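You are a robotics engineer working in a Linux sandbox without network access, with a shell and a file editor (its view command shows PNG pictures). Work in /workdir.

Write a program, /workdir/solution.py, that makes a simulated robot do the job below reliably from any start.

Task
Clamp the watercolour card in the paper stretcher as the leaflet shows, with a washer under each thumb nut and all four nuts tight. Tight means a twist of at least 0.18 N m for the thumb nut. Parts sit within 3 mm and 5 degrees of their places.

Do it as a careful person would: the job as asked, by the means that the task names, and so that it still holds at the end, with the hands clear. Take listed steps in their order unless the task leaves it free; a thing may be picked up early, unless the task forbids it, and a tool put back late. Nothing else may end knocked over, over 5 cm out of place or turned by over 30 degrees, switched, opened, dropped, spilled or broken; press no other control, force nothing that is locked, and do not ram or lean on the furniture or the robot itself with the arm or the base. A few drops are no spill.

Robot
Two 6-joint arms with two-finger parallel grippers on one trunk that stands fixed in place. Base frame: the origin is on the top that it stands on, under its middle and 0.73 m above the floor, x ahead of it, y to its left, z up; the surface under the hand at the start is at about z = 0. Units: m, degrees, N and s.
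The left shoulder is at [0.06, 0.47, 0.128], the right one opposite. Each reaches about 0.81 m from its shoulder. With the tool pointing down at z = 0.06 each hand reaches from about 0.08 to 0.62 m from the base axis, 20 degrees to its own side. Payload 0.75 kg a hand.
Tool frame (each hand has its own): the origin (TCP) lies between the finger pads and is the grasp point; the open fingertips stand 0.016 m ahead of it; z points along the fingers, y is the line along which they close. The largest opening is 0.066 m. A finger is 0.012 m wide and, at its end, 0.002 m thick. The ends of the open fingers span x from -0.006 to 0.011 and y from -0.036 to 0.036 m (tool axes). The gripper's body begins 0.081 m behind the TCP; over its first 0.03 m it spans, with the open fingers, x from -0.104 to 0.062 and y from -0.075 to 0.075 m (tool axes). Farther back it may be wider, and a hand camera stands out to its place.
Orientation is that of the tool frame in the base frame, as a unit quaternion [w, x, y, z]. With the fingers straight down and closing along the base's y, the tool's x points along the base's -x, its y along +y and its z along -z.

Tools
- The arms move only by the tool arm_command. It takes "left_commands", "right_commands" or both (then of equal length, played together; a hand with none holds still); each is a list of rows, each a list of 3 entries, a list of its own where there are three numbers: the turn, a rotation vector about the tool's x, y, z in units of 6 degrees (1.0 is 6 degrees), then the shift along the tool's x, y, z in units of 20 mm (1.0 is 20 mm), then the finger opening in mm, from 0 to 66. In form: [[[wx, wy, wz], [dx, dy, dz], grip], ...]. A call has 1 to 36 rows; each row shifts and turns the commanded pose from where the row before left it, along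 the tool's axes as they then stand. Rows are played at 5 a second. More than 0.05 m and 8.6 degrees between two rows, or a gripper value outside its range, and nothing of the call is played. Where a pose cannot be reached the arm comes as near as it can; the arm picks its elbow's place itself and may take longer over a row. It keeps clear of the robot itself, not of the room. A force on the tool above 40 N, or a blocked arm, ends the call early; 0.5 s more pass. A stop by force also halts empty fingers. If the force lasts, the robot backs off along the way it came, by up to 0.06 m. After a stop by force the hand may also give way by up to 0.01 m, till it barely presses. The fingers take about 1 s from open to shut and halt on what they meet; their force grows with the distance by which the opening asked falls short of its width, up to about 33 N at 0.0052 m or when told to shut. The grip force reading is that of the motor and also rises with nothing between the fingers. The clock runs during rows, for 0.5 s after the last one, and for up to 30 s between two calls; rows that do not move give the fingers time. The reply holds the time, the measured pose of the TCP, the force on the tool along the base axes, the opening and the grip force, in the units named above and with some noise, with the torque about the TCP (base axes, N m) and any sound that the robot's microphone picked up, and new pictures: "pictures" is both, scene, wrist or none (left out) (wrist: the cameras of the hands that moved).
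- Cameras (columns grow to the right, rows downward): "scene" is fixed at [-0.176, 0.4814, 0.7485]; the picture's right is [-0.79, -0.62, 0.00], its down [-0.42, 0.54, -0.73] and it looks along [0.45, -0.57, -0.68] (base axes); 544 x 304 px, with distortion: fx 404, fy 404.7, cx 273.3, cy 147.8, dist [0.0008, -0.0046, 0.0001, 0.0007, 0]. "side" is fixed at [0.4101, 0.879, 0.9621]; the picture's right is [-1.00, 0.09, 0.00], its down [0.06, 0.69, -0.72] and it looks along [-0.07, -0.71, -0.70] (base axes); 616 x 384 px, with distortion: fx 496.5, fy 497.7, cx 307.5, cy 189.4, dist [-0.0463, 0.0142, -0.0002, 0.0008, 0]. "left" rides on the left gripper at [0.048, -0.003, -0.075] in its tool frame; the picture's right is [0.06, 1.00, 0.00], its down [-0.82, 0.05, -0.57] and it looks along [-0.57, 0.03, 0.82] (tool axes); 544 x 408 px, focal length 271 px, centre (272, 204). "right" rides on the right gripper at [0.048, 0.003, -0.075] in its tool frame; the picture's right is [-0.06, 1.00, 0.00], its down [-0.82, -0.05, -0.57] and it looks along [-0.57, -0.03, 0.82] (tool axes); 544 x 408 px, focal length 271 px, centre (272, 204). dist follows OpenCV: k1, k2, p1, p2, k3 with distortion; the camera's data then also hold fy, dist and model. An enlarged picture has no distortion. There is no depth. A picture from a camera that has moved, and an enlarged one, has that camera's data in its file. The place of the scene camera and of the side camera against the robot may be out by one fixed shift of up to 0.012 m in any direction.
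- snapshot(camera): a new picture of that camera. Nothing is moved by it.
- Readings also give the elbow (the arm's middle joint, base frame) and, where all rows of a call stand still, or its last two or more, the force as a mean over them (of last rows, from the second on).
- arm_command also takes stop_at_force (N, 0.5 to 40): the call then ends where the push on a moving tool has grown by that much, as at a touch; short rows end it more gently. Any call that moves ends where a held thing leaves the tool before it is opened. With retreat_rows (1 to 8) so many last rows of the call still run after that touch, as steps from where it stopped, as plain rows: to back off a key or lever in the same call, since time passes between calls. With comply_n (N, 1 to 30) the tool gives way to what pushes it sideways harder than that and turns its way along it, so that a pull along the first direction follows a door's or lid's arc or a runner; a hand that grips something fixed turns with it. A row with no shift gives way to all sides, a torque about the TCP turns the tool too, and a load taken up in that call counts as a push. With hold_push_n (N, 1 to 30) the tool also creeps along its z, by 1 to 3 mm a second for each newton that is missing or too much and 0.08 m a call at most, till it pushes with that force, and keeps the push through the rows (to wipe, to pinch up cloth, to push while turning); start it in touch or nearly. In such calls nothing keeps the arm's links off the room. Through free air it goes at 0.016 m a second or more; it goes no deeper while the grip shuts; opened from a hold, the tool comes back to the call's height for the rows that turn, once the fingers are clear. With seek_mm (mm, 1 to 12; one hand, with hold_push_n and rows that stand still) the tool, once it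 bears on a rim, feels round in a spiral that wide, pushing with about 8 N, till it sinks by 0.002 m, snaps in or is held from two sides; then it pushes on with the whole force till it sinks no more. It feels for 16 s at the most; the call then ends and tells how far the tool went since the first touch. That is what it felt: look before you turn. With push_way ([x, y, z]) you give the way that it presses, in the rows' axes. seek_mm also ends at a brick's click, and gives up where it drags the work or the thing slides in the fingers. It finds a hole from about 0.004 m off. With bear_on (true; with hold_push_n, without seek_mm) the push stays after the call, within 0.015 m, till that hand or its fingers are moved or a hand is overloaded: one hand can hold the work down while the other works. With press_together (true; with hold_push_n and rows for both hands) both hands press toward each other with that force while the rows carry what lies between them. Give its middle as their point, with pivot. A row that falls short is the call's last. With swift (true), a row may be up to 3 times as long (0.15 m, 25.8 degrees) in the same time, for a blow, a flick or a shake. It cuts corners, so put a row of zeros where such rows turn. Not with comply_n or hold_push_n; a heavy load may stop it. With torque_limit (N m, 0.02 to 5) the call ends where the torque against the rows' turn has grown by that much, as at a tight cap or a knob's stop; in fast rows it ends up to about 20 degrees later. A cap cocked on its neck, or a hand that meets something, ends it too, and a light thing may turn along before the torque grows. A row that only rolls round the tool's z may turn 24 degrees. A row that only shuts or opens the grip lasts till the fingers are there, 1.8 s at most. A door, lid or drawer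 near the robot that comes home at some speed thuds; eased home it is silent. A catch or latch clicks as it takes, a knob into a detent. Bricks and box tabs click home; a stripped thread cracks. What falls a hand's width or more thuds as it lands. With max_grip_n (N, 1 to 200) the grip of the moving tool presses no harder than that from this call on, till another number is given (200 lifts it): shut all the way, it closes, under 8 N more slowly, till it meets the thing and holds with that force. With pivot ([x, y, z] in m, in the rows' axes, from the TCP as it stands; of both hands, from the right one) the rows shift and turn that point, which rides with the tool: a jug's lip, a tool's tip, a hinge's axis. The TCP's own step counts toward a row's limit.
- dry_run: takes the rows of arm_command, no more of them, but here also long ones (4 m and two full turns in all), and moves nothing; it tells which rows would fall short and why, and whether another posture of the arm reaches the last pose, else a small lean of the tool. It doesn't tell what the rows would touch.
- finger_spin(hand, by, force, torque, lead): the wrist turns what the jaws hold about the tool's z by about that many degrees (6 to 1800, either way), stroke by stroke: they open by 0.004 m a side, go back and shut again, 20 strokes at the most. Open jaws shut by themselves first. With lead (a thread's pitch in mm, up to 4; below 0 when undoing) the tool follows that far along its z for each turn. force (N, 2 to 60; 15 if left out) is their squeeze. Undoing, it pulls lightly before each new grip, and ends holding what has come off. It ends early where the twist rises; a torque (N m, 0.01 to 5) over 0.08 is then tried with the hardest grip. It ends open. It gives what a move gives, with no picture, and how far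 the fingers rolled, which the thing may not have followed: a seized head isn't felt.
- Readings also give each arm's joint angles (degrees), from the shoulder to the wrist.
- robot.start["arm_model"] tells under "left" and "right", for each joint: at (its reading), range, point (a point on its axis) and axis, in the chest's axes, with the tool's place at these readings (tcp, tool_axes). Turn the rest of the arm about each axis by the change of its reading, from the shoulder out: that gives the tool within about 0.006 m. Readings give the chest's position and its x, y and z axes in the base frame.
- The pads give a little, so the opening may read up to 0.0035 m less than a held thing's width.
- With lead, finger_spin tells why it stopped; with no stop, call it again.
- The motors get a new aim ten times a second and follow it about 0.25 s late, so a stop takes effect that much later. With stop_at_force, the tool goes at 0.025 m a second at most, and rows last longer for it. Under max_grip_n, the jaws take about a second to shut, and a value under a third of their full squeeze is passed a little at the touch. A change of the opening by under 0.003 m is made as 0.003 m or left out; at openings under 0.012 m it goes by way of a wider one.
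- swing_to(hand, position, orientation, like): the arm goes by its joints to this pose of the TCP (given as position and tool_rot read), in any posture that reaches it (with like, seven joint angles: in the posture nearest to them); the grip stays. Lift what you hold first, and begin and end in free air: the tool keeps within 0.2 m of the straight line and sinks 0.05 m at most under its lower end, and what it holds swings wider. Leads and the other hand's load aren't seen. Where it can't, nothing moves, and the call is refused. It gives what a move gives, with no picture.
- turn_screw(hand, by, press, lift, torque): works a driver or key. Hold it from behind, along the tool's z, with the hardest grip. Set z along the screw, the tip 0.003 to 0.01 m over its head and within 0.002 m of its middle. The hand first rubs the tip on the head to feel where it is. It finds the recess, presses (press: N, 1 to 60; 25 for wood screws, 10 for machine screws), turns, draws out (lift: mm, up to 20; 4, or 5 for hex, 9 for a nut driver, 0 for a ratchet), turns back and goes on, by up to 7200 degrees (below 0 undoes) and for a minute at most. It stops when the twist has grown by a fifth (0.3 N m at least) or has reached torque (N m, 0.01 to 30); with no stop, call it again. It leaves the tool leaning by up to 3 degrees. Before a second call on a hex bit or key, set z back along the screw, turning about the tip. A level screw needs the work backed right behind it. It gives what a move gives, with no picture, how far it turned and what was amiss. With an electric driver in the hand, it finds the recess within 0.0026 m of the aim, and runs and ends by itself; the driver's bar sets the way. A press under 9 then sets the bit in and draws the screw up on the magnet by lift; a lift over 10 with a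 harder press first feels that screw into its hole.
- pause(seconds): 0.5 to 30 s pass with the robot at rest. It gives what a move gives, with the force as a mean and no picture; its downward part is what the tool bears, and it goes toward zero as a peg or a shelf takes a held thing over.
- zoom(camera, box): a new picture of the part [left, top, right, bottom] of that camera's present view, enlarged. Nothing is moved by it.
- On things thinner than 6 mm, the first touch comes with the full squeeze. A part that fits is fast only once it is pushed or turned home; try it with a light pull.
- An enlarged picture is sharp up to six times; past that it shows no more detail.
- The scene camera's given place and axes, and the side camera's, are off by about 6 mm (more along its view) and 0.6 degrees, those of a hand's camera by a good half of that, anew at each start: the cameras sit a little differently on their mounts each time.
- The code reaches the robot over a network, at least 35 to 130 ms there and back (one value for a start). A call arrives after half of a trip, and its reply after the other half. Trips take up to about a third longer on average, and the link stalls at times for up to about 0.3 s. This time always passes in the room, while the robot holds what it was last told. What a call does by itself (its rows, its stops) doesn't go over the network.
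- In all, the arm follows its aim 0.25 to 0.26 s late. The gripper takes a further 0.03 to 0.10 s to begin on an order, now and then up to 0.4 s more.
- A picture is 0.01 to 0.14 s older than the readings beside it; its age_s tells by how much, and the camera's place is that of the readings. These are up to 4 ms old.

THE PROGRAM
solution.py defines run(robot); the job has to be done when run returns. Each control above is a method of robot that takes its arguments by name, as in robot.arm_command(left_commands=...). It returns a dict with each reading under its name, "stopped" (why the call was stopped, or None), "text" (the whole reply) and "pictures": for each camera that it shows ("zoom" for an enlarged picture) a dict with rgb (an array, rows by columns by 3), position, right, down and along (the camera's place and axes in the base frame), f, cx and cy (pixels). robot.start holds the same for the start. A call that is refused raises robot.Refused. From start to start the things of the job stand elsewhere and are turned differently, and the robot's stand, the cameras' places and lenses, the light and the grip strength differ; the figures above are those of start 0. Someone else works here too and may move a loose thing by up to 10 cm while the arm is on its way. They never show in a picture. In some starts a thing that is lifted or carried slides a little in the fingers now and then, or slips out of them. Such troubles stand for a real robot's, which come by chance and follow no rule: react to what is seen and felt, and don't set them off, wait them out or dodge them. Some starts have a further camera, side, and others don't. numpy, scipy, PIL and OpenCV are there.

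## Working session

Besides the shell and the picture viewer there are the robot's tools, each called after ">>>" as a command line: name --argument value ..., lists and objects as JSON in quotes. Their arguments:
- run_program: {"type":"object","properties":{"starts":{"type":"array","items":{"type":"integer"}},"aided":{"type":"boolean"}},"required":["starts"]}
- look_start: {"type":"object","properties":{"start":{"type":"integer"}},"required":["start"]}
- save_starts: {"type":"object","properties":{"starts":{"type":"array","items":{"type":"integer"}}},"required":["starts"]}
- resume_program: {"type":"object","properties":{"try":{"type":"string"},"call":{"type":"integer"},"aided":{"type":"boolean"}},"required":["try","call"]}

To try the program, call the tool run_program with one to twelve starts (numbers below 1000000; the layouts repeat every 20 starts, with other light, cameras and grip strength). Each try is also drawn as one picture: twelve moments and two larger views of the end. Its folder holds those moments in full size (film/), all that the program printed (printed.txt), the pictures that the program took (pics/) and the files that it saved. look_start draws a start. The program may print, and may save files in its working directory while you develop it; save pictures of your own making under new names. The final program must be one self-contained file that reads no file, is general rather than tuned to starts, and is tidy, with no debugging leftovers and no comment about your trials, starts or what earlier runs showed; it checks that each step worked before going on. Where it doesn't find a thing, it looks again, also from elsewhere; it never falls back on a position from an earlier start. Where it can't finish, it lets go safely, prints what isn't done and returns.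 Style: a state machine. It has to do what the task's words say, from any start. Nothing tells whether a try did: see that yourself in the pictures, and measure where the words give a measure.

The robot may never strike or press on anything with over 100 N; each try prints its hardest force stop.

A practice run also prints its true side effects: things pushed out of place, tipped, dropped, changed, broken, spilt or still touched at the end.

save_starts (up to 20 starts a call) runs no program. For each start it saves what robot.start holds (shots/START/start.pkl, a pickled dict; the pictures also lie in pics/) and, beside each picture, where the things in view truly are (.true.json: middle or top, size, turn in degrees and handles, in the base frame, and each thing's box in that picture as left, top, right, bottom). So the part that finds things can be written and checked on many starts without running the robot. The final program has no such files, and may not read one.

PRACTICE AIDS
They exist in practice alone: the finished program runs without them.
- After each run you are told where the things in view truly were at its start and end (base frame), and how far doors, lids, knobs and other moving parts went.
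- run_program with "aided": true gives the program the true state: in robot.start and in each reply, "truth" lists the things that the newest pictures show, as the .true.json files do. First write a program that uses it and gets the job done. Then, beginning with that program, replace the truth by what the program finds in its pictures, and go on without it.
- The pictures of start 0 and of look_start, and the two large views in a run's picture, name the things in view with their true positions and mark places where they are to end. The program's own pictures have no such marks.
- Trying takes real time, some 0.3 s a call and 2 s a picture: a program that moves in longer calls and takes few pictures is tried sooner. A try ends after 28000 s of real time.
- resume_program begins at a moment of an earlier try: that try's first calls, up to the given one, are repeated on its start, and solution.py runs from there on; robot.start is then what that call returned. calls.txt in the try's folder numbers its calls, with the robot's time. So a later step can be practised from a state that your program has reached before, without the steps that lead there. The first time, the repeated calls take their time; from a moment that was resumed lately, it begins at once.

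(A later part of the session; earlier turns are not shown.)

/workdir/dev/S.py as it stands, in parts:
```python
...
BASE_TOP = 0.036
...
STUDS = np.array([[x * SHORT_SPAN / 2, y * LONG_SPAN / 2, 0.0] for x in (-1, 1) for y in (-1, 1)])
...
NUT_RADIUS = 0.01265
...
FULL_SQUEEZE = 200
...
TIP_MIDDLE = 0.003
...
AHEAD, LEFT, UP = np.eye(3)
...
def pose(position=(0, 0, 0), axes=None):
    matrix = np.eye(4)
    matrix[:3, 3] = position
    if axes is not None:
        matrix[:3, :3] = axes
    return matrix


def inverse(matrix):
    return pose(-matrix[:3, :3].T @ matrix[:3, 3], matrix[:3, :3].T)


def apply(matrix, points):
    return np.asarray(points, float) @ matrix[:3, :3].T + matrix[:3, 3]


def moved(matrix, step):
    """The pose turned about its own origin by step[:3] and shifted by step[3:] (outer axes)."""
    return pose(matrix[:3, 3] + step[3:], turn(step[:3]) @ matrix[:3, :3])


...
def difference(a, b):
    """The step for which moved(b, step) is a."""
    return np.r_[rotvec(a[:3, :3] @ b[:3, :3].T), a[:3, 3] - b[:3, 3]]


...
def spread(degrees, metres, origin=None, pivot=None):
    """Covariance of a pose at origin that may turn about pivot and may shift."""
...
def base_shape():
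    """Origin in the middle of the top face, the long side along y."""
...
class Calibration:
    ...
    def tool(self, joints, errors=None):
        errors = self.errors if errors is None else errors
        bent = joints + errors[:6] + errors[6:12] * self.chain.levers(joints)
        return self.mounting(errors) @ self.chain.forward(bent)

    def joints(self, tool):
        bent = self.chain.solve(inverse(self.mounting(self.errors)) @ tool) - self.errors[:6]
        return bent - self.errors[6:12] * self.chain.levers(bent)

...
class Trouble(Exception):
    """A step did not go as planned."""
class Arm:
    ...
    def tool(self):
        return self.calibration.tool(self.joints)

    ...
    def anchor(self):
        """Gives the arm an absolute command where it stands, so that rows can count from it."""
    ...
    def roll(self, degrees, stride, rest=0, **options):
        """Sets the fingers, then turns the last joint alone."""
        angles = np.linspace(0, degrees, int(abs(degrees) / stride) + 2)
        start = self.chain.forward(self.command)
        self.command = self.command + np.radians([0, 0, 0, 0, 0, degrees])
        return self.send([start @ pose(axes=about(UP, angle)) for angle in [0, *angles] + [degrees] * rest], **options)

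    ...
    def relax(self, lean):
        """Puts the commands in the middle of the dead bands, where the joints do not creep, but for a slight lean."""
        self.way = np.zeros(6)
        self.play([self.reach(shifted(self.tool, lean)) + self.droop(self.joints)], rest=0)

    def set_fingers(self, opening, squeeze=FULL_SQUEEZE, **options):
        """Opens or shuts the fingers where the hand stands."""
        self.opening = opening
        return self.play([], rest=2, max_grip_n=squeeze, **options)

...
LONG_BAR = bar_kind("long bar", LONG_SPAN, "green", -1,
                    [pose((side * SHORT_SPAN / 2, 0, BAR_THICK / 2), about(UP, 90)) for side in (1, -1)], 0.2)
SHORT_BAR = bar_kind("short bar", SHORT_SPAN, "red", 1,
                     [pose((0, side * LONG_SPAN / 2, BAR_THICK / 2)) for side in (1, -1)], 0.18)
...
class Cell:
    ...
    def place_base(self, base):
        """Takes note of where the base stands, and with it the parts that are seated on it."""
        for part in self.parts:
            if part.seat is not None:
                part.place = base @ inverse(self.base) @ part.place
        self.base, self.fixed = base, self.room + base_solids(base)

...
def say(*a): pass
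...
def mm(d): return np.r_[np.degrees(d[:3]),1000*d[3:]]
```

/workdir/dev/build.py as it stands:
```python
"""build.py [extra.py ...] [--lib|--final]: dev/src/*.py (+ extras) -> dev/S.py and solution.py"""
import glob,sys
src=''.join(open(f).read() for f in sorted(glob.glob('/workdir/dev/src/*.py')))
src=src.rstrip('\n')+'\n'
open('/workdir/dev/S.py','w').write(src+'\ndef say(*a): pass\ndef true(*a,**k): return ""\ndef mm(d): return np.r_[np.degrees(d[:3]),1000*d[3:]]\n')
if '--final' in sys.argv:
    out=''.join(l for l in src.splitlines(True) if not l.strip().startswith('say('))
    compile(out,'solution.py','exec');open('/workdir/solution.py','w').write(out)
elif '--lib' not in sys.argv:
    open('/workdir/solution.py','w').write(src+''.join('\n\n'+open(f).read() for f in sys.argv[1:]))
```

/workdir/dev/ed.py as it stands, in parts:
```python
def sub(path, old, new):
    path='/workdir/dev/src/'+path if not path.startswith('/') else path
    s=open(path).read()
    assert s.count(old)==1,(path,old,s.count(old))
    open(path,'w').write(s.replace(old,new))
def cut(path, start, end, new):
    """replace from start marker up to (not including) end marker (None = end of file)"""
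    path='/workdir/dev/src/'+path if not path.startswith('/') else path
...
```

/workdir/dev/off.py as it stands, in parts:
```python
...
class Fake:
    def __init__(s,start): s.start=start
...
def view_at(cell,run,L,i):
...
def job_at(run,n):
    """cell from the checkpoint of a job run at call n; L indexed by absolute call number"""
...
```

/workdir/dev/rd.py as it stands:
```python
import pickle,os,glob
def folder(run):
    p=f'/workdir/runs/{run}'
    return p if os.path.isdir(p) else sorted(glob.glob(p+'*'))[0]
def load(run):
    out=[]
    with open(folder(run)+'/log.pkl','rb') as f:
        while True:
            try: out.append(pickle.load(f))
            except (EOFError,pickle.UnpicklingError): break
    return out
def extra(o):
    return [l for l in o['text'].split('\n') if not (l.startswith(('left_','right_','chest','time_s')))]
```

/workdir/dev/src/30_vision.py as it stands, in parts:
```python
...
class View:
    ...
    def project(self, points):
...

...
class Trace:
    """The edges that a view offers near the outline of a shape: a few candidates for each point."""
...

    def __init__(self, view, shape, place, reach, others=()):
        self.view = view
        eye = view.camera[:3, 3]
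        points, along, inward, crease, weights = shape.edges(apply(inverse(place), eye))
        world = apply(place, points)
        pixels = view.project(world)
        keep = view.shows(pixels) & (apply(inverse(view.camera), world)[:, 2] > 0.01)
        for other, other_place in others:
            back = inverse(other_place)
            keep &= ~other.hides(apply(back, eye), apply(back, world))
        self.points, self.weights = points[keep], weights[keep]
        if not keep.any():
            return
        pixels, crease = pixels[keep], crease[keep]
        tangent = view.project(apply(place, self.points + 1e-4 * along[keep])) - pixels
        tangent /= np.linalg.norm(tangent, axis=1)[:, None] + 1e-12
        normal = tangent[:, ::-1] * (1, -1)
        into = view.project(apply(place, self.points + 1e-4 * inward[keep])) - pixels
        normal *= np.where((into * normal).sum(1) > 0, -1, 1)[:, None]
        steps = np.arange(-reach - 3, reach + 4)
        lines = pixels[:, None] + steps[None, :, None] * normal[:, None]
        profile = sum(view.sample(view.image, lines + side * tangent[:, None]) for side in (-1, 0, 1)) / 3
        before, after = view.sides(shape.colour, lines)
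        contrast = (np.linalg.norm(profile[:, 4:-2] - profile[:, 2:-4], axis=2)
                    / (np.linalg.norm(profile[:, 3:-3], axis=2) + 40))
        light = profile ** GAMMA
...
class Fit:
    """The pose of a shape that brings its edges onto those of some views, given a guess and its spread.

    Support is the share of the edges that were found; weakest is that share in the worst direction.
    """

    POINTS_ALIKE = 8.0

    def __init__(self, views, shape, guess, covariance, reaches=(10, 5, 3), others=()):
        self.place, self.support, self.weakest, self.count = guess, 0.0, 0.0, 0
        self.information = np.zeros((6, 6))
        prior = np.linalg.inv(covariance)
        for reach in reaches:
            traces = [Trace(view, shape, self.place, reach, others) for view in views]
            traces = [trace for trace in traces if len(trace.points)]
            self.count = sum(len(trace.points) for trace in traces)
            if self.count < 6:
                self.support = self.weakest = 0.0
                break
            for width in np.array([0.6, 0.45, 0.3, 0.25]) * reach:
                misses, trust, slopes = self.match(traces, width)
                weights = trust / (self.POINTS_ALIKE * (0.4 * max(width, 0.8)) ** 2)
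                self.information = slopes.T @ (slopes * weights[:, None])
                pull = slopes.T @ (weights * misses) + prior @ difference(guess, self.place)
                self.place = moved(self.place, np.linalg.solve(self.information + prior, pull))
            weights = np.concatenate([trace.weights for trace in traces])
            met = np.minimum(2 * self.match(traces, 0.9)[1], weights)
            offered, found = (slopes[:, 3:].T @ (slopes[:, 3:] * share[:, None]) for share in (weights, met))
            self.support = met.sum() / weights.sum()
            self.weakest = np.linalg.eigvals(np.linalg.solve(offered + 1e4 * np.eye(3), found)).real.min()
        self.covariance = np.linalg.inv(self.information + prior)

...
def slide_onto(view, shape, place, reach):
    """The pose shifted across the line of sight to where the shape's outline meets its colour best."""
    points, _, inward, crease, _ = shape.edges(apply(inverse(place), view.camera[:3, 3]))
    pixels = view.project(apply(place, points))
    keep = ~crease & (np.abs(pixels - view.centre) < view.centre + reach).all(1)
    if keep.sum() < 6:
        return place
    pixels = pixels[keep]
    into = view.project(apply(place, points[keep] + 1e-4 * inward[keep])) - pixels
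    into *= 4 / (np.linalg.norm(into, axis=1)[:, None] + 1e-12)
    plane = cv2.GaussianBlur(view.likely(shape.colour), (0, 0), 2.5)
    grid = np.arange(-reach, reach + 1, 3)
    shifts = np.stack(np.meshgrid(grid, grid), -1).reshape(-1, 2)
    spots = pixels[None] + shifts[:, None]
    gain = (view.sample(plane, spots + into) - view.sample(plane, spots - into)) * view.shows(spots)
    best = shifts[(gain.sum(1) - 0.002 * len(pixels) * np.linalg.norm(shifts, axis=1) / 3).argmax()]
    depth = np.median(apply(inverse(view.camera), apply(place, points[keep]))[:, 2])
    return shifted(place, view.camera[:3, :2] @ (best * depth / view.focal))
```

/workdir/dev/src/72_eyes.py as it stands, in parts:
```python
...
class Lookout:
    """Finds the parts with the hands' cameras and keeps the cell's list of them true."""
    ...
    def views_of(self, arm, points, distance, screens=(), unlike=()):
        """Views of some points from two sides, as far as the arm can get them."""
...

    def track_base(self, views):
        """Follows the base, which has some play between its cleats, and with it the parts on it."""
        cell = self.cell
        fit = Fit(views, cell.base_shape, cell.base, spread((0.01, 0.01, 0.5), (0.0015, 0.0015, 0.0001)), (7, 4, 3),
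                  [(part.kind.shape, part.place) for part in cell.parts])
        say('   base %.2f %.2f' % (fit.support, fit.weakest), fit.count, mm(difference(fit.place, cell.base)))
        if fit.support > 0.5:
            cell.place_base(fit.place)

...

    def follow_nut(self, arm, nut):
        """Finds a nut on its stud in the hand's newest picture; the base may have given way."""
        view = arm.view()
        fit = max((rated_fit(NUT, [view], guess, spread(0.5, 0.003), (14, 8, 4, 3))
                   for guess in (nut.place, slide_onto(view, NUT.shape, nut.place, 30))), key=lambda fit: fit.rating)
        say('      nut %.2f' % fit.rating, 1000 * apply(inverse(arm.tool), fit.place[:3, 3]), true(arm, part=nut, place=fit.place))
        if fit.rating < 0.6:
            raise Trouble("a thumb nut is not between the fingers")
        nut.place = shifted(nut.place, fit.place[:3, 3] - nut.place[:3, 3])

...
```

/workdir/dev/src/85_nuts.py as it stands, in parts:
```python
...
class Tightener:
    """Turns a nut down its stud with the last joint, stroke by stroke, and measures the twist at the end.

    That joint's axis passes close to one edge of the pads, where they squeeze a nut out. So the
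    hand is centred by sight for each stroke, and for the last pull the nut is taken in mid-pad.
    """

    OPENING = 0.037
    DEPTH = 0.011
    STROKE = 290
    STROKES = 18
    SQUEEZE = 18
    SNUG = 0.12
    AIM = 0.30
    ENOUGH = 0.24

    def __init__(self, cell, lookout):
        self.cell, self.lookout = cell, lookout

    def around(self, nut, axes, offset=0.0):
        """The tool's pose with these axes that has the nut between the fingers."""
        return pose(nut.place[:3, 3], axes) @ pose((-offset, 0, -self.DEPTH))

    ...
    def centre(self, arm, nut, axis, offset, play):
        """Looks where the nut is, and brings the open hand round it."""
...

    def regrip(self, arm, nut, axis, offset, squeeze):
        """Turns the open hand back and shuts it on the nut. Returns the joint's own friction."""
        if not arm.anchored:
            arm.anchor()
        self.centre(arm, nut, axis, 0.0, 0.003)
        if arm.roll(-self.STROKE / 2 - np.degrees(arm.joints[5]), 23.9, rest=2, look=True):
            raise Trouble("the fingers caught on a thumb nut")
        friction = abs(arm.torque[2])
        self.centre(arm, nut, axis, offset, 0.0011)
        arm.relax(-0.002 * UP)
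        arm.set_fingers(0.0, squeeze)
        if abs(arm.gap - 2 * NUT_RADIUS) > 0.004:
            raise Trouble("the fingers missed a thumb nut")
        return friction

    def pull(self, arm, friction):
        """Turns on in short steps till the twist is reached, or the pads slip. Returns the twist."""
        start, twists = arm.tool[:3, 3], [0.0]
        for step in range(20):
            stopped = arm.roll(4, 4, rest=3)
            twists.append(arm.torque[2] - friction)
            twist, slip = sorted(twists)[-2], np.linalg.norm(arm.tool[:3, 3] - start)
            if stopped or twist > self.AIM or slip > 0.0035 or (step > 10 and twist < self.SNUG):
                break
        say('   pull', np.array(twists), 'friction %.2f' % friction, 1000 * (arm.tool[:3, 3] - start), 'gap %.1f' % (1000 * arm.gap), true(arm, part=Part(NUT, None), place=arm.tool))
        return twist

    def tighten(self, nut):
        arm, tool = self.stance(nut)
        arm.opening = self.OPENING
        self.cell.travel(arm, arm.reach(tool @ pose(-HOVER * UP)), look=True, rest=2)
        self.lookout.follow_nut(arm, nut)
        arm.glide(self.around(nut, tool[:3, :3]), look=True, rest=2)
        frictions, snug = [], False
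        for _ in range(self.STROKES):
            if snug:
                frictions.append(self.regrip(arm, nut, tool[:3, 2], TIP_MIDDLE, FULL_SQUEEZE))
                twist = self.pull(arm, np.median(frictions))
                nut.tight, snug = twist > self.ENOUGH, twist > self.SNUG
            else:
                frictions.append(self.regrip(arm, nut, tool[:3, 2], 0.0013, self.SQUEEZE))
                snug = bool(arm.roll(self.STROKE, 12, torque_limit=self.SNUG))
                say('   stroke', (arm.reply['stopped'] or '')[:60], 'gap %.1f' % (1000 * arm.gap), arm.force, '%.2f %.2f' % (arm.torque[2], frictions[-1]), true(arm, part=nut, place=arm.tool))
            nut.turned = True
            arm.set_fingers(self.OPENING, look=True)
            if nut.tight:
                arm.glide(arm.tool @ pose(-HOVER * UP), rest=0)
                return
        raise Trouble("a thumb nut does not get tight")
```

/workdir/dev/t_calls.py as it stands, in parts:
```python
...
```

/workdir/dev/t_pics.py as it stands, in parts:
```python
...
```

>>> resume_program --try "020_start6" --call 345 --aided true

```text
start 6: the program ran to its end; ended at 993 s after 85 calls; force stops 0; side effects: none; picture: runs/024_start6/film.png
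truly, at the start (base frame, m): watercolour card middle [0.42, 0.222, 0.041], turned -90.0 degrees; long clamp bar middle [0.36, -0.243, 0.02], turned 0.0 degrees; short clamp bar middle [0.303, -0.356, 0.02], turned 6.0 degrees; long clamp bar middle [0.31, -0.295, 0.02], turned -177.0 degrees; short clamp bar middle [0.382, -0.466, 0.02], turned -161.0 degrees; washer middle [0.3, 0.307, 0.022], turned -90.0 degrees; washer middle [0.3, 0.25, 0.022], turned -90.0 degrees; washer middle [0.3, 0.193, 0.022], turned -90.0 degrees; washer middle [0.3, 0.136, 0.022], turned -90.0 degrees; thumb nut middle [0.141, 0.158, 0.008], turned 87.0 degrees; thumb nut middle [0.513, 0.103, 0.02], turned -143.0 degrees; thumb nut middle [0.176, 0.241, 0.008], turned 35.0 degrees; thumb nut middle [0.208, -0.076, 0.02], turned 141.0 degrees; stretcher base middle [0.36, -0.058, 0.041], turned -90.0 degrees; stretcher parts board middle [0.36, -0.058, 0.02], turned -90.0 degrees; brush handle middle [0.33, 0.417, 0.053], turned -90.0 degrees
truly, at the end (base frame, m): watercolour card middle [0.359, -0.059, 0.035], turned -90.0 degrees; long clamp bar middle [0.277, -0.057, 0.044], turned 90.0 degrees; short clamp bar middle [0.359, -0.171, 0.044], turned -1.0 degrees; long clamp bar middle [0.442, -0.058, 0.044], turned -90.0 degrees; short clamp bar middle [0.359, 0.056, 0.044], turned 0.0 degrees; washer middle [0.441, -0.172, 0.055], turned 168.0 degrees; washer middle [0.276, -0.17, 0.054], turned -144.0 degrees; washer middle [0.442, 0.054, 0.054], turned -90.0 degrees; washer middle [0.278, 0.056, 0.054], turned -67.0 degrees; thumb nut middle [0.141, 0.158, 0.008], turned 87.0 degrees; thumb nut middle [0.513, 0.103, 0.02], turned -143.0 degrees; thumb nut middle [0.176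, 0.241, 0.008], turned 35.0 degrees; thumb nut middle [0.277, -0.171, 0.064], turned 84.0 degrees; brush handle middle [0.33, 0.417, 0.053], turned -90.0 degrees; brush head middle [0.25, 0.417, 0.041], turned -90.0 degrees; water pot middle [0.33, 0.497, 0.036], turned -90.0 degrees
Not done: 3 x thumb nut (None)
```

```bash
cd /workdir; cut -c1-260 runs/024_start6/out.txt
```

```text
resumed /workdir/runs/023_start6/ck_345_783.1.pkl
[345 t=783 r=0 c=1] CHOOSE 
[345 t=783 r=0 c=1] VERIFY 
   base 0.46 0.25 90 [ 0.   -0.   -0.3   0.1  -0.56 -0.01]
   seated? 0.87 0.86 2 [ 0.08  0.32  0.   -0.59 -0.06  6.22]     TRUE err [-1.3 -0.1  0.5]  tilt 0/0 [0.278, -0.171, 0.07] #347
[347 t=788 r=2 c=1] TIGHTEN 
   stance right cost 0 lean 0
      nut 0.88 [ 1.06  0.37 37.69]     TRUE err [-0.8 -0.6  1.1]  tilt 0/0 [0.278, -0.171, 0.07] #348
      nut 0.88 [0.79 0.89 9.56]     TRUE err [-0.9 -0.9  1. ]  tilt 0/0 [0.278, -0.171, 0.07] #349
      centred [0.79 0.89 9.56] [1.1 0.9 2.2] 349
      nut 0.85 [-0.07 -0.88  7.79]     TRUE err [-0.   0.4  1.2]  tilt 0/0 [0.278, -0.171, 0.07] #350
      centred [ 0.2  -0.17 12.39] [ 2.5  3.5 -1. ] 352
   stroke  gap 23.4 [-0.1 -0.7  0.2] 0.09 0.09     TRUE err [-1.6  1.4 14. ]  tilt 179/0 [0.278, -0.171, 0.069] #355
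      nut 0.89 [-0.81  0.56 12.57]     TRUE err [-0.9  1.   1.3]  tilt 0/0 [0.278, -0.171, 0.069] #356
      centred [-0.81  0.56 12.57] [ 0.2 -0.7 -0.2] 356
      nut 0.88 [-0.49  1.5  12.81]     TRUE err [0.1 0.6 1.3]  tilt 0/0 [0.278, -0.171, 0.069] #357
      centred [ 1.57  0.26 10.98] [0.3 0.3 2.3] 358
   stroke  gap 25.1 [-0.4 -2.5  0.6] 0.10 0.08     TRUE err [-1.5  0.3 12.4]  tilt 180/0 [0.278, -0.171, 0.068] #361
      nut 0.90 [-0.51  1.11 10.89]     TRUE err [-0.9  0.8  1.3]  tilt 0/0 [0.278, -0.171, 0.068] #362
      centred [-0.51  1.11 10.89] [-0.7 -0.7  0.6] 362
      nut 0.85 [ 0.16  0.58 10.77]     TRUE err [-0.   0.5  1.5]  tilt 0/0 [0.278, -0.171, 0.068] #363
      centred [ 0.88  0.5  11.01] [ 0.4 -1.3 -0.6] 364
   stroke  gap 23.6 [0.5 0.8 0.2] 0.10 0.15     TRUE err [-1.7  0.6 11.7]  tilt 180/0 [0.278, -0.171, 0.068] #367
      nut 0.88 [-0.88  1.51 11.12]     TRUE err [-0.9  1.   1.4]  tilt 0/0 [0.278, -0.171, 0.067] #368
      centred [-0.88  1.51 11.12] [ 0.4 -0.1 -0.9] 368
      nut 0.86 [ 0.21  1.15 10.97]     TRUE err [-0.1  0.6  1.6]  tilt 0/0 [0.278, -0.171, 0.067] #369
      centred [ 2.2   0.33 10.03] [-2.3 -4.6 -1.6] 370
   stroke  gap 23.4 [-0.1 -1.4  0.5] 0.10 0.07     TRUE err [-0.9 -0.5 11.4]  tilt 180/0 [0.277, -0.171, 0.067] #373
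      nut 0.89 [ 0.2   1.01 10.45]     TRUE err [-0.5  0.9  0.9]  tilt 0/0 [0.277, -0.171, 0.067] #374
      centred [ 0.2   1.01 10.45] [-1.1 -1.4 -1. ] 374
      nut 0.86 [ 1.22 -0.18 10.21]     TRUE err [0.6 0.8 1.1]  tilt 0/0 [0.277, -0.171, 0.067] #375
      centred [ 1.22 -0.18 10.21] [ 0.3  0.2 -0.1] 375
   stroke  gap 25.1 [-0.1 -2.   0. ] 0.12 0.08     TRUE err [-0.9  0.5 11.6]  tilt 180/0 [0.277, -0.171, 0.066] #378
      nut 0.88 [-0.79 -0.33 10.59]     TRUE err [-0.3  1.3  1.2]  tilt 0/0 [0.277, -0.171, 0.066] #379
      centred [-0.79 -0.33 10.59] [1.5 2.1 0.4] 379
      nut 0.87 [ 0.41  0.19 10.71]     TRUE err [0.3 0.9 0.8]  tilt 0/0 [0.277, -0.171, 0.066] #380
      centred [ 0.41  0.19 10.71] [ 0.2  0.6 -0.2] 380
   stroke  gap 23.6 [0.  1.2 0. ] 0.07 0.07     TRUE err [-1.1  1.2 12. ]  tilt 179/0 [0.277, -0.171, 0.065] #383
      nut 0.87 [-0.49 -0.43 10.83]     TRUE err [-0.4  1.2  1.3]  tilt 0/0 [0.277, -0.171, 0.065] #384
      centred [-0.49 -0.43 10.83] [ 0.7 -0.7 -0.7] 384
      nut 0.87 [ 0.48  1.32 10.93]     TRUE err [0.4 0.9 1.2]  tilt 0/0 [0.277, -0.171, 0.065] #385
      centred [ 1.6   0.06 11.43] [ 2.3  4.1 -1.1] 386
   stroke  gap 23.6 [-0.5 -0.1  0. ] 0.09 0.07     TRUE err [-1.3  1.1 12.9]  tilt 180/0 [0.277, -0.171, 0.064] #389
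      nut 0.87 [-0.98  0.82 11.27]     TRUE err [-0.5  1.2  1.5]  tilt 0/0 [0.277, -0.171, 0.064] #390
      centred [-0.98  0.82 11.27] [-0.6 -0.7 -0.1] 390
      nut 0.87 [ 0.27  0.05 11.5 ]     TRUE err [0.1 1.  1.3]  tilt 0/0 [0.277, -0.171, 0.064] #391
      centred [ 0.27  0.05 11.5 ] [-0.2 -0.5 -0.5] 391
   stroke stopped in row 20 (right hand): the torque grew by the amoun gap 23.6 [0.5 1.6 0.7] -0.23 0.06     TRUE err [-1.  -0.7 12. ]  tilt 180/0 [0.277, -0.17, 0.064] #394
      nut 0.86 [ 0.56  0.98 11.35]     TRUE err [-1.1 -0.6  0.9]  tilt 0/0 [0.277, -0.17, 0.064] #397
      centred [ 0.56  0.98 11.35] [ 2.   2.5 -1.4] 397
      nut 0.85 [ 0.81 -1.12 11.61]     TRUE err [ 0.2 -0.   0.8]  tilt 0/0 [0.277, -0.17, 0.064] #398
      centred [ 4.18 -0.45 10.2 ] [-0.3 -1.7  0.9] 400
   pull [ 0.    0.2   0.15  0.15  0.14  0.17  0.08 -0.05 -0.05  0.16  0.24  0.28] friction 0.07 [-1.42  3.36  0.46] gap 23.2     TRUE err [-6.3  2.3 11.2]  tilt 180/0 [0.277, -0.171, 0.064] #413
      nut 0.79 [ 4.16 -1.95 10.32]     TRUE err [0.3 0.3 0.9]  tilt 0/0 [0.277, -0.171, 0.064] #414
      centred [-0.31 -1.27 11.34] [-3.5 -3.7  0.6] 415
      nut 0.85 [ 0.41 -1.74 11.37]     TRUE err [0.4 0.8 1. ]  tilt 0/0 [0.277, -0.171, 0.064] #416
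      centred [ 2.63  0.51 12.05] [ 3.7  5.3 -0.4] 418
   pull [0.   0.29 0.31 0.32] friction 0.07 [-0.1   0.52  0.  ] gap 23.9     TRUE err [-3.7 -0.3 13.2]  tilt 180/0 [0.277, -0.171, 0.064] #423
[425 t=973 r=182 c=5] VERIFY 
   base 0.84 0.38 44 [-0.    0.   -0.15  0.34 -0.36  0.  ]
   seated? 0.87 0.84 2 [ 0.05  0.58  0.   -0.31  0.91 -0.44]     TRUE err [ 0.1  0.7 -0.1]  tilt 1/0 [0.277, -0.171, 0.064] #427
[427 t=979 r=185 c=5] CHOOSE 
[427 t=979 r=185 c=5] RELOCATE 
   refound base 0.54 0.17 74 [ 0.01  0.01 -2.2  -7.58  9.95  0.2 ] [0.22 0.34 0.03 0.05 0.33 0.42 0.21 0.05 0.17 0.17 0.18 0.42 0.2  0.54 0.18 0.24]
[429 t=988 r=190 c=6] CHOOSE 
END [('thumb nut', False), ('thumb nut', False), ('thumb nut', False)] 0
```

```bash
cd /workdir && python3 dev/t_calls.py 024_start6 345 391 425 | cut -c1-250; cd dev; python3 t_pics.py 024_start6 345 428 429
```

```text
391 r arm_command rows 16 rot [  -0.    -0.  -290.8] sh [0. 0. 0.] g 37 {} | p [ 273.6 -170.    77.7] q6 -144.0 gap 37.4 F [-0.2, -0.5, -0.5] T -0.06  [([0.277, -0.171, 0.064], -68.0, 0)]
392 r arm_command rows 1 rot [0.2 0.2 0.7] sh [ 1.1 -0.2  0.7] g 37 {} | p [ 274.4 -169.2   77.7] q6 -144.1 gap 37.4 F [0.8, 0.3, -0.4] T 0.0  [([0.277, -0.171, 0.064], -68.0, 0)]
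393 r arm_command rows 2 rot [0. 0. 0.] sh [0. 0. 0.] g 0 {'max_grip_n': 18} | p [ 275.8 -169.2   77.6] q6 -144.1 gap 25.3 F [0.8, -0.2, 0.7] T -0.04  [([0.277, -0.171, 0.064], -68.0, 0)]
394 r arm_command rows 26 rot [ -0.   0. 290.] sh [0. 0. 0.] g 0 {'torque_limit': 0.12} | p [ 274.2 -169.8   77. ] q6 63.9 gap 23.6 F [0.5, 1.6, 0.7] T -0.23 stopped in row 20 (right hand): the torque grew by the amount asked; t [([0.277, -0.17, 0.06
395 r arm_command rows 2 rot [0. 0. 0.] sh [0. 0. 0.] g 37 {'max_grip_n': 200} | p [ 274.9 -170.4   77.4] q6 63.7 gap 37.4 F [0.6, 1.5, -1.2] T -0.05  [([0.277, -0.17, 0.064], 105.0, 0)]
396 r swing_to  {} | p [ 274.5 -170.9   77.4] q6 63.7 gap 37.4 F [3.1, 2.2, -1.3] T 0.01  [([0.277, -0.17, 0.064], 105.0, 0)]
397 r arm_command rows 1 rot [0. 0. 0.] sh [0. 0. 0.] g 37 {} | p [ 274.4 -170.9   77.5] q6 63.7 gap 37.4 F [2.0, 2.5, -1.4] T 0.03  [([0.277, -0.17, 0.064], 105.0, 0)]
398 r arm_command rows 12 rot [   0.     0.  -208.8] sh [0. 0. 0.] g 37 {} | p [ 273.7 -171.1   77.4] q6 -144.2 gap 37.4 F [1.9, 2.0, -0.3] T -0.03  [([0.277, -0.17, 0.064], 105.0, 0)]
399 r arm_command rows 2 rot [0.3 0.  0.4] sh [-4.6 -1.4 -1.2] g 37 {} | p [ 271.2 -170.1   79.7] q6 -144.2 gap 37.4 F [4.1, 4.0, -1.4] T 0.12  [([0.277, -0.17, 0.064], 105.0, 0)]
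400 r arm_command rows 2 rot [-0.8 -1.1  0.6] sh [1.3 4.1 8.9] g 37 {} | p [ 270.4 -171.5   76.1] q6 -144.0 gap 37.4 F [-0.3, -1.7, 0.9] T 0.05  [([0.277, -0.17, 0.064], 105.0, 0)]
401 r arm_command rows 1 rot [ 0.3  0.6 -0.3] sh [ 0.4 -2.5 -3.3] g 37 {} | p [ 271.2 -170.2   75.9] q6 -143.8 gap 37.4 F [1.7, 1.2, -1.6] T 0.09  [([0.277, -0.17, 0.064], 105.0, 0)]
402 r arm_command rows 2 rot [0. 0. 0.] sh [0. 0. 0.] g 0 {'max_grip_n': 200} | p [ 270.2 -171.2   75.8] q6 -143.8 gap 24.7 F [1.4, 1.4, 1.3] T 0.0  [([0.277, -0.17, 0.064], 105.0, 0)]
403 r arm_command rows 6 rot [-0.  0.  4.] sh [0. 0. 0.] g 0 {} | p [ 270.2 -171.    75.8] q6 -140.5 gap 24.7 F [0.5, -0.6, 0.5] T 0.27  [([0.277, -0.17, 0.064], 102.0, 0)]
404 r arm_command rows 6 rot [-0.  0.  4.] sh [0. 0. 0.] g 0 {} | p [ 270.3 -170.5   75.7] q6 -136.4 gap 24.9 F [1.1, 1.9, 1.1] T 0.22  [([0.277, -0.17, 0.064], 99.0, 0)]
405 r arm_command rows 6 rot [-0.  0.  4.] sh [0. 0. 0.] g 0 {} | p [ 269.7 -170.5   75.9] q6 -132.3 gap 24.9 F [-0.4, -0.7, -0.8] T 0.22  [([0.277, -0.17, 0.064], 99.0, 0)]
406 r arm_command rows 6 rot [ 0. -0.  4.] sh [0. 0. 0.] g 0 {} | p [ 269.8 -170.2   75.9] q6 -128.4 gap 24.9 F [1.2, 0.2, 0.4] T 0.21  [([0.277, -0.17, 0.064], 99.0, 0)]
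407 r arm_command rows 6 rot [-0.  0.  4.] sh [0. 0. 0.] g 0 {} | p [ 269.2 -170.    76. ] q6 -124.4 gap 24.7 F [1.0, 2.3, -0.4] T 0.24  [([0.277, -0.17, 0.064], 99.0, 0)]
408 r arm_command rows 6 rot [-0.  0.  4.] sh [0. 0. 0.] g 0 {} | p [ 268.8 -169.6   76.2] q6 -120.3 gap 24.3 F [-0.2, 0.3, -0.6] T 0.15  [([0.277, -0.17, 0.064], 99.0, 0)]
409 r arm_command rows 6 rot [-0. -0.  4.] sh [0. 0. 0.] g 0 {} | p [ 269.  -169.3   76.2] q6 -115.6 gap 23.9 F [-1.5, -0.1, -0.1] T 0.02  [([0.277, -0.17, 0.064], 99.0, 0)]
410 r arm_command rows 6 rot [-0.  0.  4.] sh [0. 0. 0.] g 0 {} | p [ 268.8 -169.1   76. ] q6 -112.1 gap 23.4 F [-0.9, 1.5, 0.1] T 0.02  [([0.277, -0.171, 0.064], 99.0, 0)]
411 r arm_command rows 6 rot [-0.  0.  4.] sh [0. 0. 0.] g 0 {} | p [ 268.9 -168.9   76.1] q6 -108.5 gap 23.2 F [-0.4, 1.1, 0.9] T 0.23  [([0.277, -0.171, 0.064], 99.0, 0)]
412 r arm_command rows 6 rot [-0.  0.  4.] sh [0. 0. 0.] g 0 {} | p [ 268.8 -168.6   76.1] q6 -104.7 gap 23.2 F [0.0, 1.8, 0.9] T 0.31  [([0.277, -0.171, 0.064], 97.0, 0)]
413 r arm_command rows 6 rot [0. 0. 4.] sh [0. 0. 0.] g 0 {} | p [ 268.8 -167.9   76.3] q6 -100.9 gap 23.2 F [0.7, 1.5, 0.0] T 0.35  [([0.277, -0.171, 0.064], 93.0, 0)]
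414 r arm_command rows 2 rot [0. 0. 0.] sh [0. 0. 0.] g 37 {'max_grip_n': 200} | p [ 269.4 -170.2   76.2] q6 -100.3 gap 37.2 F [-0.8, 0.3, -1.0] T 0.06  [([0.277, -0.171, 0.064], 93.0, 0)]
415 r arm_command rows 2 rot [-0.  -0.  -0.4] sh [ 4.7 -4.  -1.2] g 37 {} | p [ 273.9 -171.3   77.2] q6 -100.9 gap 37.2 F [-3.5, -3.7, 0.6] T -0.05  [([0.277, -0.171, 0.064], 93.0, 0)]
416 r arm_command rows 5 rot [ -0.    0.  -44.1] sh [0. 0. 0.] g 37 {} | p [ 274.7 -171.5   77.1] q6 -144.7 gap 37.2 F [-3.6, -4.3, -0.8] T -0.04  [([0.277, -0.171, 0.064], 93.0, 0)]
417 r arm_command rows 2 rot [0.5 0.4 0.4] sh [-7.1 -2.2 -3.5] g 37 {} | p [ 272.7 -169.6   78.1] q6 -144.1 gap 37.2 F [3.8, 4.5, -0.8] T 0.06  [([0.277, -0.171, 0.064], 93.0, 0)]
418 r arm_command rows 2 rot [-0.3 -0.4 -0.7] sh [-1.9  1.2  0.5] g 37 {} | p [ 271.5 -170.3   78.4] q6 -144.0 gap 37.2 F [3.7, 5.3, -0.4] T -0.05  [([0.277, -0.171, 0.064], 93.0, 0)]
419 r arm_command rows 1 rot [-0.   0.2  0.7] sh [ 3.6 -0.   3.3] g 37 {} | p [ 272.3 -169.5   78. ] q6 -144.0 gap 37.2 F [1.3, 0.8, -0.2] T 0.03  [([0.277, -0.171, 0.064], 93.0, 0)]
420 r arm_command rows 2 rot [0. 0. 0.] sh [0. 0. 0.] g 0 {'max_grip_n': 200} | p [ 271.5 -171.    78.2] q6 -144.0 gap 23.6 F [-0.9, 0.7, 1.6] T 0.04  [([0.277, -0.171, 0.064], 93.0, 0)]
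421 r arm_command rows 6 rot [ 0. -0.  4.] sh [0. 0. 0.] g 0 {} | p [ 271.5 -170.9   78.2] q6 -140.9 gap 23.6 F [1.3, -0.1, 3.3] T 0.36  [([0.277, -0.171, 0.064], 90.0, 0)]
422 r arm_command rows 6 rot [ 0. -0.  4.] sh [0. 0. 0.] g 0 {} | p [ 271.4 -170.7   78.2] q6 -137.4 gap 23.6 F [-0.4, -1.2, -1.0] T 0.38  [([0.277, -0.171, 0.064], 87.0, 0)]
423 r arm_command rows 6 rot [-0. -0.  4.] sh [0. 0. 0.] g 0 {} | p [ 271.4 -170.5   78.2] q6 -133.1 gap 23.9 F [-0.7, -2.5, 1.6] T 0.39  [([0.277, -0.171, 0.064], 84.0, 0)]
424 r arm_command rows 2 rot [0. 0. 0.] sh [0. 0. 0.] g 37 {'max_grip_n': 200} | p [ 271.6 -170.2   78.1] q6 -132.1 gap 36.9 F [-0.3, -1.2, -1.3] T 0.02  [([0.277, -0.171, 0.064], 84.0, 0)]
425 r arm_command rows 2 rot [ 0.7  0.6 -0.5] sh [  0.   -3.2 -38.1] g 37 {} | p [ 270.4 -171.4  108.8] q6 -132.1 gap 36.9 F [1.2, 0.5, -3.0] T 0.07  [([0.277, -0.171, 0.064], 84.0, 0)]
428 arm_command None gap 0.0657 0.0659
429 arm_command None gap 0.0657 0.0659
```

View /workdir/dev/m.png

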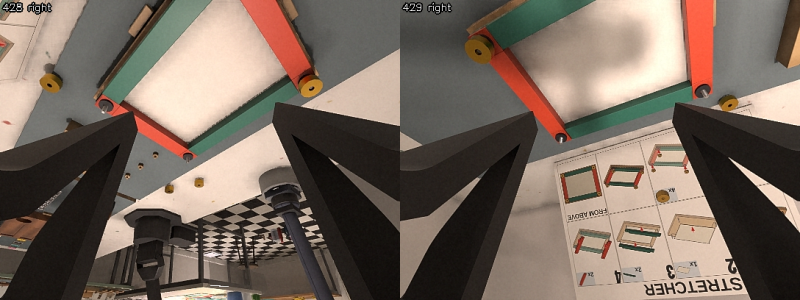

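```bash
cd /workdir/dev && cat > /tmp/e2.py <<'EOF'
import sys; sys.path.insert(0,'/workdir/dev')
from ed import *
sub('30_vision.py','''    def __init__(self, view, shape, place, reach, others=()):
        self.view = view
        eye = view.camera[:3, 3]
''','''    def __init__(self, view, shape, offset, origin, reach, others):
        self.view = view
        eye, place = view.camera[:3, 3], origin @ offset
''')
sub('30_vision.py','''        self.points, self.weights = points[keep], weights[keep]
        if not keep.any():
            return
        pixels, crease = pixels[keep], crease[keep]
        tangent = view.project(apply(place, self.points + 1e-4 * along[keep])) - pixels
''','''        self.points, self.weights = apply(offset, points[keep]), weights[keep]
        if not keep.any():
            return
        pixels, crease = pixels[keep], crease[keep]
        tangent = view.project(apply(place, points[keep] + 1e-4 * along[keep])) - pixels
''')
sub('30_vision.py','into = view.project(apply(place, self.points + 1e-4 * inward[keep])) - pixels','into = view.project(apply(place, points[keep] + 1e-4 * inward[keep])) - pixels')
sub('30_vision.py','''    Support is the share of the edges that were found; weakest is that share in the worst direction.
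''','''    Others are shapes that stand in the way; riders are fixed to the shape, and their edges count too.
    Support is the share of the edges that were found; weakest is that share in the worst direction.
''')
sub('30_vision.py','reaches=(10, 5, 3), others=()):','reaches=(10, 5, 3), others=(), riders=()):')
sub('30_vision.py','''        prior = np.linalg.inv(covariance)
        for reach in reaches:
            traces = [Trace(view, shape, self.place, reach, others) for view in views]
''','''        prior, pieces = np.linalg.inv(covariance), [(shape, np.eye(4)), *riders]
        for reach in reaches:
            placed = [(piece, self.place @ offset) for piece, offset in pieces]
            traces = [Trace(view, *piece, self.place, reach, [*others, *placed[:index], *placed[index + 1:]])
                      for view in views for index, piece in enumerate(pieces)]
''')
cut('72_eyes.py','    def track_base','    def follow_nut','''    def fit_base(self, views, guess, doubt, reaches):
        """A fit of the base together with the bars that are home on it."""
        cell = self.cell
        bars = [part for part in cell.parts if part.done and part.kind in (LONG_BAR, SHORT_BAR)]
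        others = [(part.kind.shape, part.place) for part in cell.parts if part not in bars]
        return Fit(views, cell.base_shape, guess, doubt, reaches, others, [(bar.kind.shape, bar.kind.seats[bar.seat]) for bar in bars])

    def track_base(self, views):
        """Follows the base, which has some play between its cleats."""
        fit = self.fit_base(views, self.cell.base, spread((0.01, 0.01, 0.5), (0.0015, 0.0015, 0.0001)), (10, 6, 4, 3))
        say('   base %.2f %.2f' % (fit.support, fit.weakest), fit.count, mm(difference(fit.place, self.cell.base)))
        if fit.support > 0.5:
            self.cell.place_base(fit.place)

    def refind_base(self, arm):
        """Looks at the whole base from two sides, in case it has been pushed out of its cleats."""
        cell, doubt = self.cell, spread((0.01, 0.01, 3), (0.01, 0.01, 0.0001))
        views = self.views_of(arm, apply(cell.base, cell.base_shape.points[::4]), 0.36)
        steps = [np.zeros(6), *cell.chance.multivariate_normal(np.zeros(6), doubt, 8)]
        fit = max((self.fit_base(views, moved(cell.base, step), doubt, (18, 10, 5, 3)) for step in steps),
                  key=lambda fit: fit.support + fit.weakest)
        say('   refound base %.2f %.2f' % (fit.support, fit.weakest), fit.count, mm(difference(fit.place, cell.base)))
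        if fit.support > 0.55 and fit.weakest > 0.3:
            cell.place_base(fit.place)

''')
cut('85_nuts.py','    def regrip','    def pull','''    def regrip(self, arm, nut, axis, back, offset, squeeze):
        """Turns the open hand back and shuts it on the nut. Returns the joint's own friction."""
        if not arm.anchored:
            arm.anchor()
        self.centre(arm, nut, axis, 0.0, 0.003)
        if arm.roll(-back, 23.9, rest=2, look=True):
            raise Trouble("the fingers caught on a thumb nut")
        friction = abs(arm.torque[2])
        self.centre(arm, nut, axis, offset, 0.0011)
        arm.relax(-0.002 * UP)
        arm.set_fingers(0.0, squeeze)
        if abs(arm.gap - 2 * NUT_RADIUS) > 0.004:
            raise Trouble("the fingers missed a thumb nut")
        return friction

''')
sub('85_nuts.py','''            if snug:
                frictions.append(self.regrip(arm, nut, tool[:3, 2], TIP_MIDDLE, FULL_SQUEEZE))
''','''            roll = np.degrees(arm.joints[5])
            if snug:
                self.regrip(arm, nut, tool[:3, 2], 180 * (roll > 30), TIP_MIDDLE, FULL_SQUEEZE)
''')
sub('85_nuts.py','self.regrip(arm, nut, tool[:3, 2], 0.0013, self.SQUEEZE)','self.regrip(arm, nut, tool[:3, 2], roll + self.STROKE / 2, 0.0013, self.SQUEEZE)')
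sub('85_nuts.py','''    hand is centred by sight for each stroke, and for the last pull the nut is taken in mid-pad.
''','''    hand is centred by sight for each stroke. For the last pull the nut is taken in mid-pad, and
    by the flats on which the last stroke had it.
''')
sub('85_nuts.py','AIM = 0.30\n    ENOUGH = 0.24','AIM = 0.28\n    ENOUGH = 0.235')
EOF
python3 /tmp/e2.py && grep -n "Trace(" src/*.py && python3 build.py --lib && cat > t_base.py <<'EOF'
from off import *
run='023_start6';L=[None]*345+load(run)
def T(i): return [t for t in L[i][2]['truth'] if t['name']=='thumb nut' and t['centre'][2]>.06]
cell=job_at(run,420);lk=Lookout(cell)
d=pickle.load(open(glob.glob(folder(run)+'/ck_634*')[0],'rb'))
W=d['base0']@inverse(pose([0.36,truth.yb(6),BASE_TOP]))
def err(place,i):
    out=[]
    for t in T(i):
        q=apply(inverse(W)@place,STUDS);e=q-t['centre'];out.append(1000*e[np.argmin(np.linalg.norm(e[:,:2],axis=1)),:2])
    return np.array(out).round(1).tolist()
for ck,calls in((420,[[419,420],[430],[440,441]]),(516,[[526],[551,552]]),(602,[[601,602],[625],[633,634]]),(634,[[656,657],[658,659]])):
    cell=job_at(run,ck);lk=Lookout(cell)
    for c in calls:
        vs=[view_at(cell,run,L,i)[1] for i in c];t0=time.time()
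        f=lk.fit_base(vs,cell.base,spread((0.01,0.01,0.5),(0.0015,0.0015,0.0001)),(10,6,4,3))
        print(c,'%.2f %.2f'%(f.support,f.weakest),f.count,mm(difference(f.place,cell.base))[2:5],err(f.place,c[0]),'old',err(cell.base,c[0]),'%.2f'%(time.time()-t0))
run='024_start6';L=[None]*345+load(run);cell=job_at(run,427);lk=Lookout(cell);true0=cell.base
vs=[view_at(cell,run,L,i)[1] for i in(428,429)];doubt=spread((0.01,0.01,3),(0.01,0.01,0.0001))
for step in [np.zeros(6)]+list(np.random.default_rng(1).multivariate_normal(np.zeros(6),doubt,12)):
    t0=time.time();f=lk.fit_base(vs,moved(true0,step),doubt,(18,10,5,3));print(mm(step)[2:5],'%.2f %.2f'%(f.support,f.weakest),mm(difference(f.place,true0))[2:5],'%.2f'%(time.time()-t0))
EOF
python3 t_base.py
```

```text
src/30_vision.py:177:            traces = [Trace(view, *piece, self.place, reach, [*others, *placed[:index], *placed[index + 1:]])
[419, 420] 0.78 0.52 263 [-0.2   0.15 -1.26] [[-0.6, -0.5]] old [[-0.4, 0.5]] 0.28
[430] 0.59 0.31 121 [-0.39 -0.93 -0.48] [[1.5, -2.3], [-2.1, 0.6]] old [[1.7, -1.2], [-0.4, 0.5]] 0.13
[440, 441] 0.73 0.56 552 [-0.21  0.43 -1.31] [[0.6, 0.1], [-0.3, -0.5]] old [[-0.3, 1.8], [-0.4, 0.5]] 0.29
[526] 0.46 0.28 98 [ 0.03  0.03 -0.76] [[0.6, -2.1], [-0.5, -0.3], [0.6, -0.1]] old [[0.6, -1.3], [-0.4, 0.5], [0.6, 0.7]] 0.13
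[551, 552] 0.73 0.59 617 [-0.08  0.09  0.02] [[-0.2, 0.8], [-0.2, 0.3], [0.5, 0.8]] old [[-0.4, 0.7], [-0.4, 0.5], [0.6, 0.7]] 0.28
[601, 602] 0.79 0.76 289 [-0.09 -0.47  0.81] [[-0.3, 1.6], [-0.3, 0.9], [-0.0, 1.7]] old [[0.0, 0.7], [0.0, 0.2], [0.6, 0.7]] 0.26
[625] 0.54 0.36 101 [-0.28  0.04 -0.84] [[0.6, 0.3], [0.6, -1.0], [-2.9, -1.0], [0.1, 0.3]] old [[0.0, 0.7], [0.0, 0.2], [-2.4, 0.2], [0.6, 0.7]] 0.13
[633, 634] 0.56 0.53 352 [-0.15 -0.4  -1.19] [[-0.1, -0.3], [-0.1, -1.2], [-0.1, -1.2], [-0.1, -0.2]] old [[0.0, 0.7], [0.0, 0.2], [0.6, 0.2], [0.6, 0.7]] 0.24
[656, 657] 0.57 0.38 479 [-2.55 -6.08 -1.1 ] [[-1.0, -1.2], [-1.3, 0.2], [1.2, 0.7], [0.5, -1.7]] old [[-0.1, -3.5], [-0.1, 5.2], [12.4, 5.2], [11.4, -4.5]] 0.25
[658, 659] 0.28 0.06 309 [-2.78 -1.14 -0.77] [[4.5, -0.6], [4.1, 0.2], [5.6, 0.7], [5.0, -1.0]] old [[-0.1, -3.5], [-0.1, 5.2], [12.4, 5.2], [11.4, -4.5]] 0.26
[0. 0. 0.] 0.85 0.72 [-0.3  -0.16  1.3 ] 0.30
[1.04 8.22 3.3 ] 0.85 0.72 [-0.3  -0.17  1.3 ] 0.19
[-1.61  5.81  3.65] 0.85 0.73 [-0.3  -0.16  1.3 ] 0.19
[-2.21 -1.63 -4.82] 0.85 0.72 [-0.3  -0.16  1.3 ] 0.19
[-2.35 -2.57  0.08] 0.85 0.73 [-0.3  -0.17  1.3 ] 0.19
[ -8.13 -18.89  -1.75] 0.85 0.72 [-0.31 -0.17  1.3 ] 0.19
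[  6.35 -11.12  -3.78] 0.85 0.72 [-0.3  -0.17  1.29] 0.19
[ -1.54 -16.48   1.67] 0.85 0.72 [-0.3  -0.17  1.3 ] 0.19
[-0.22 -9.45 -0.98] 0.85 0.72 [-0.3  -0.16  1.3 ] 0.19
[1.78 8.91 3.21] 0.85 0.73 [-0.3  -0.16  1.3 ] 0.19
[  2.64 -10.72   9.14] 0.85 0.73 [-0.3  -0.17  1.3 ] 0.19
[ 0.16  2.73 -9.82] 0.85 0.72 [-0.3  -0.16  1.3 ] 0.19
[  0.71   7.6  -16.49] 0.85 0.72 [-0.3  -0.16  1.3 ] 0.19
```

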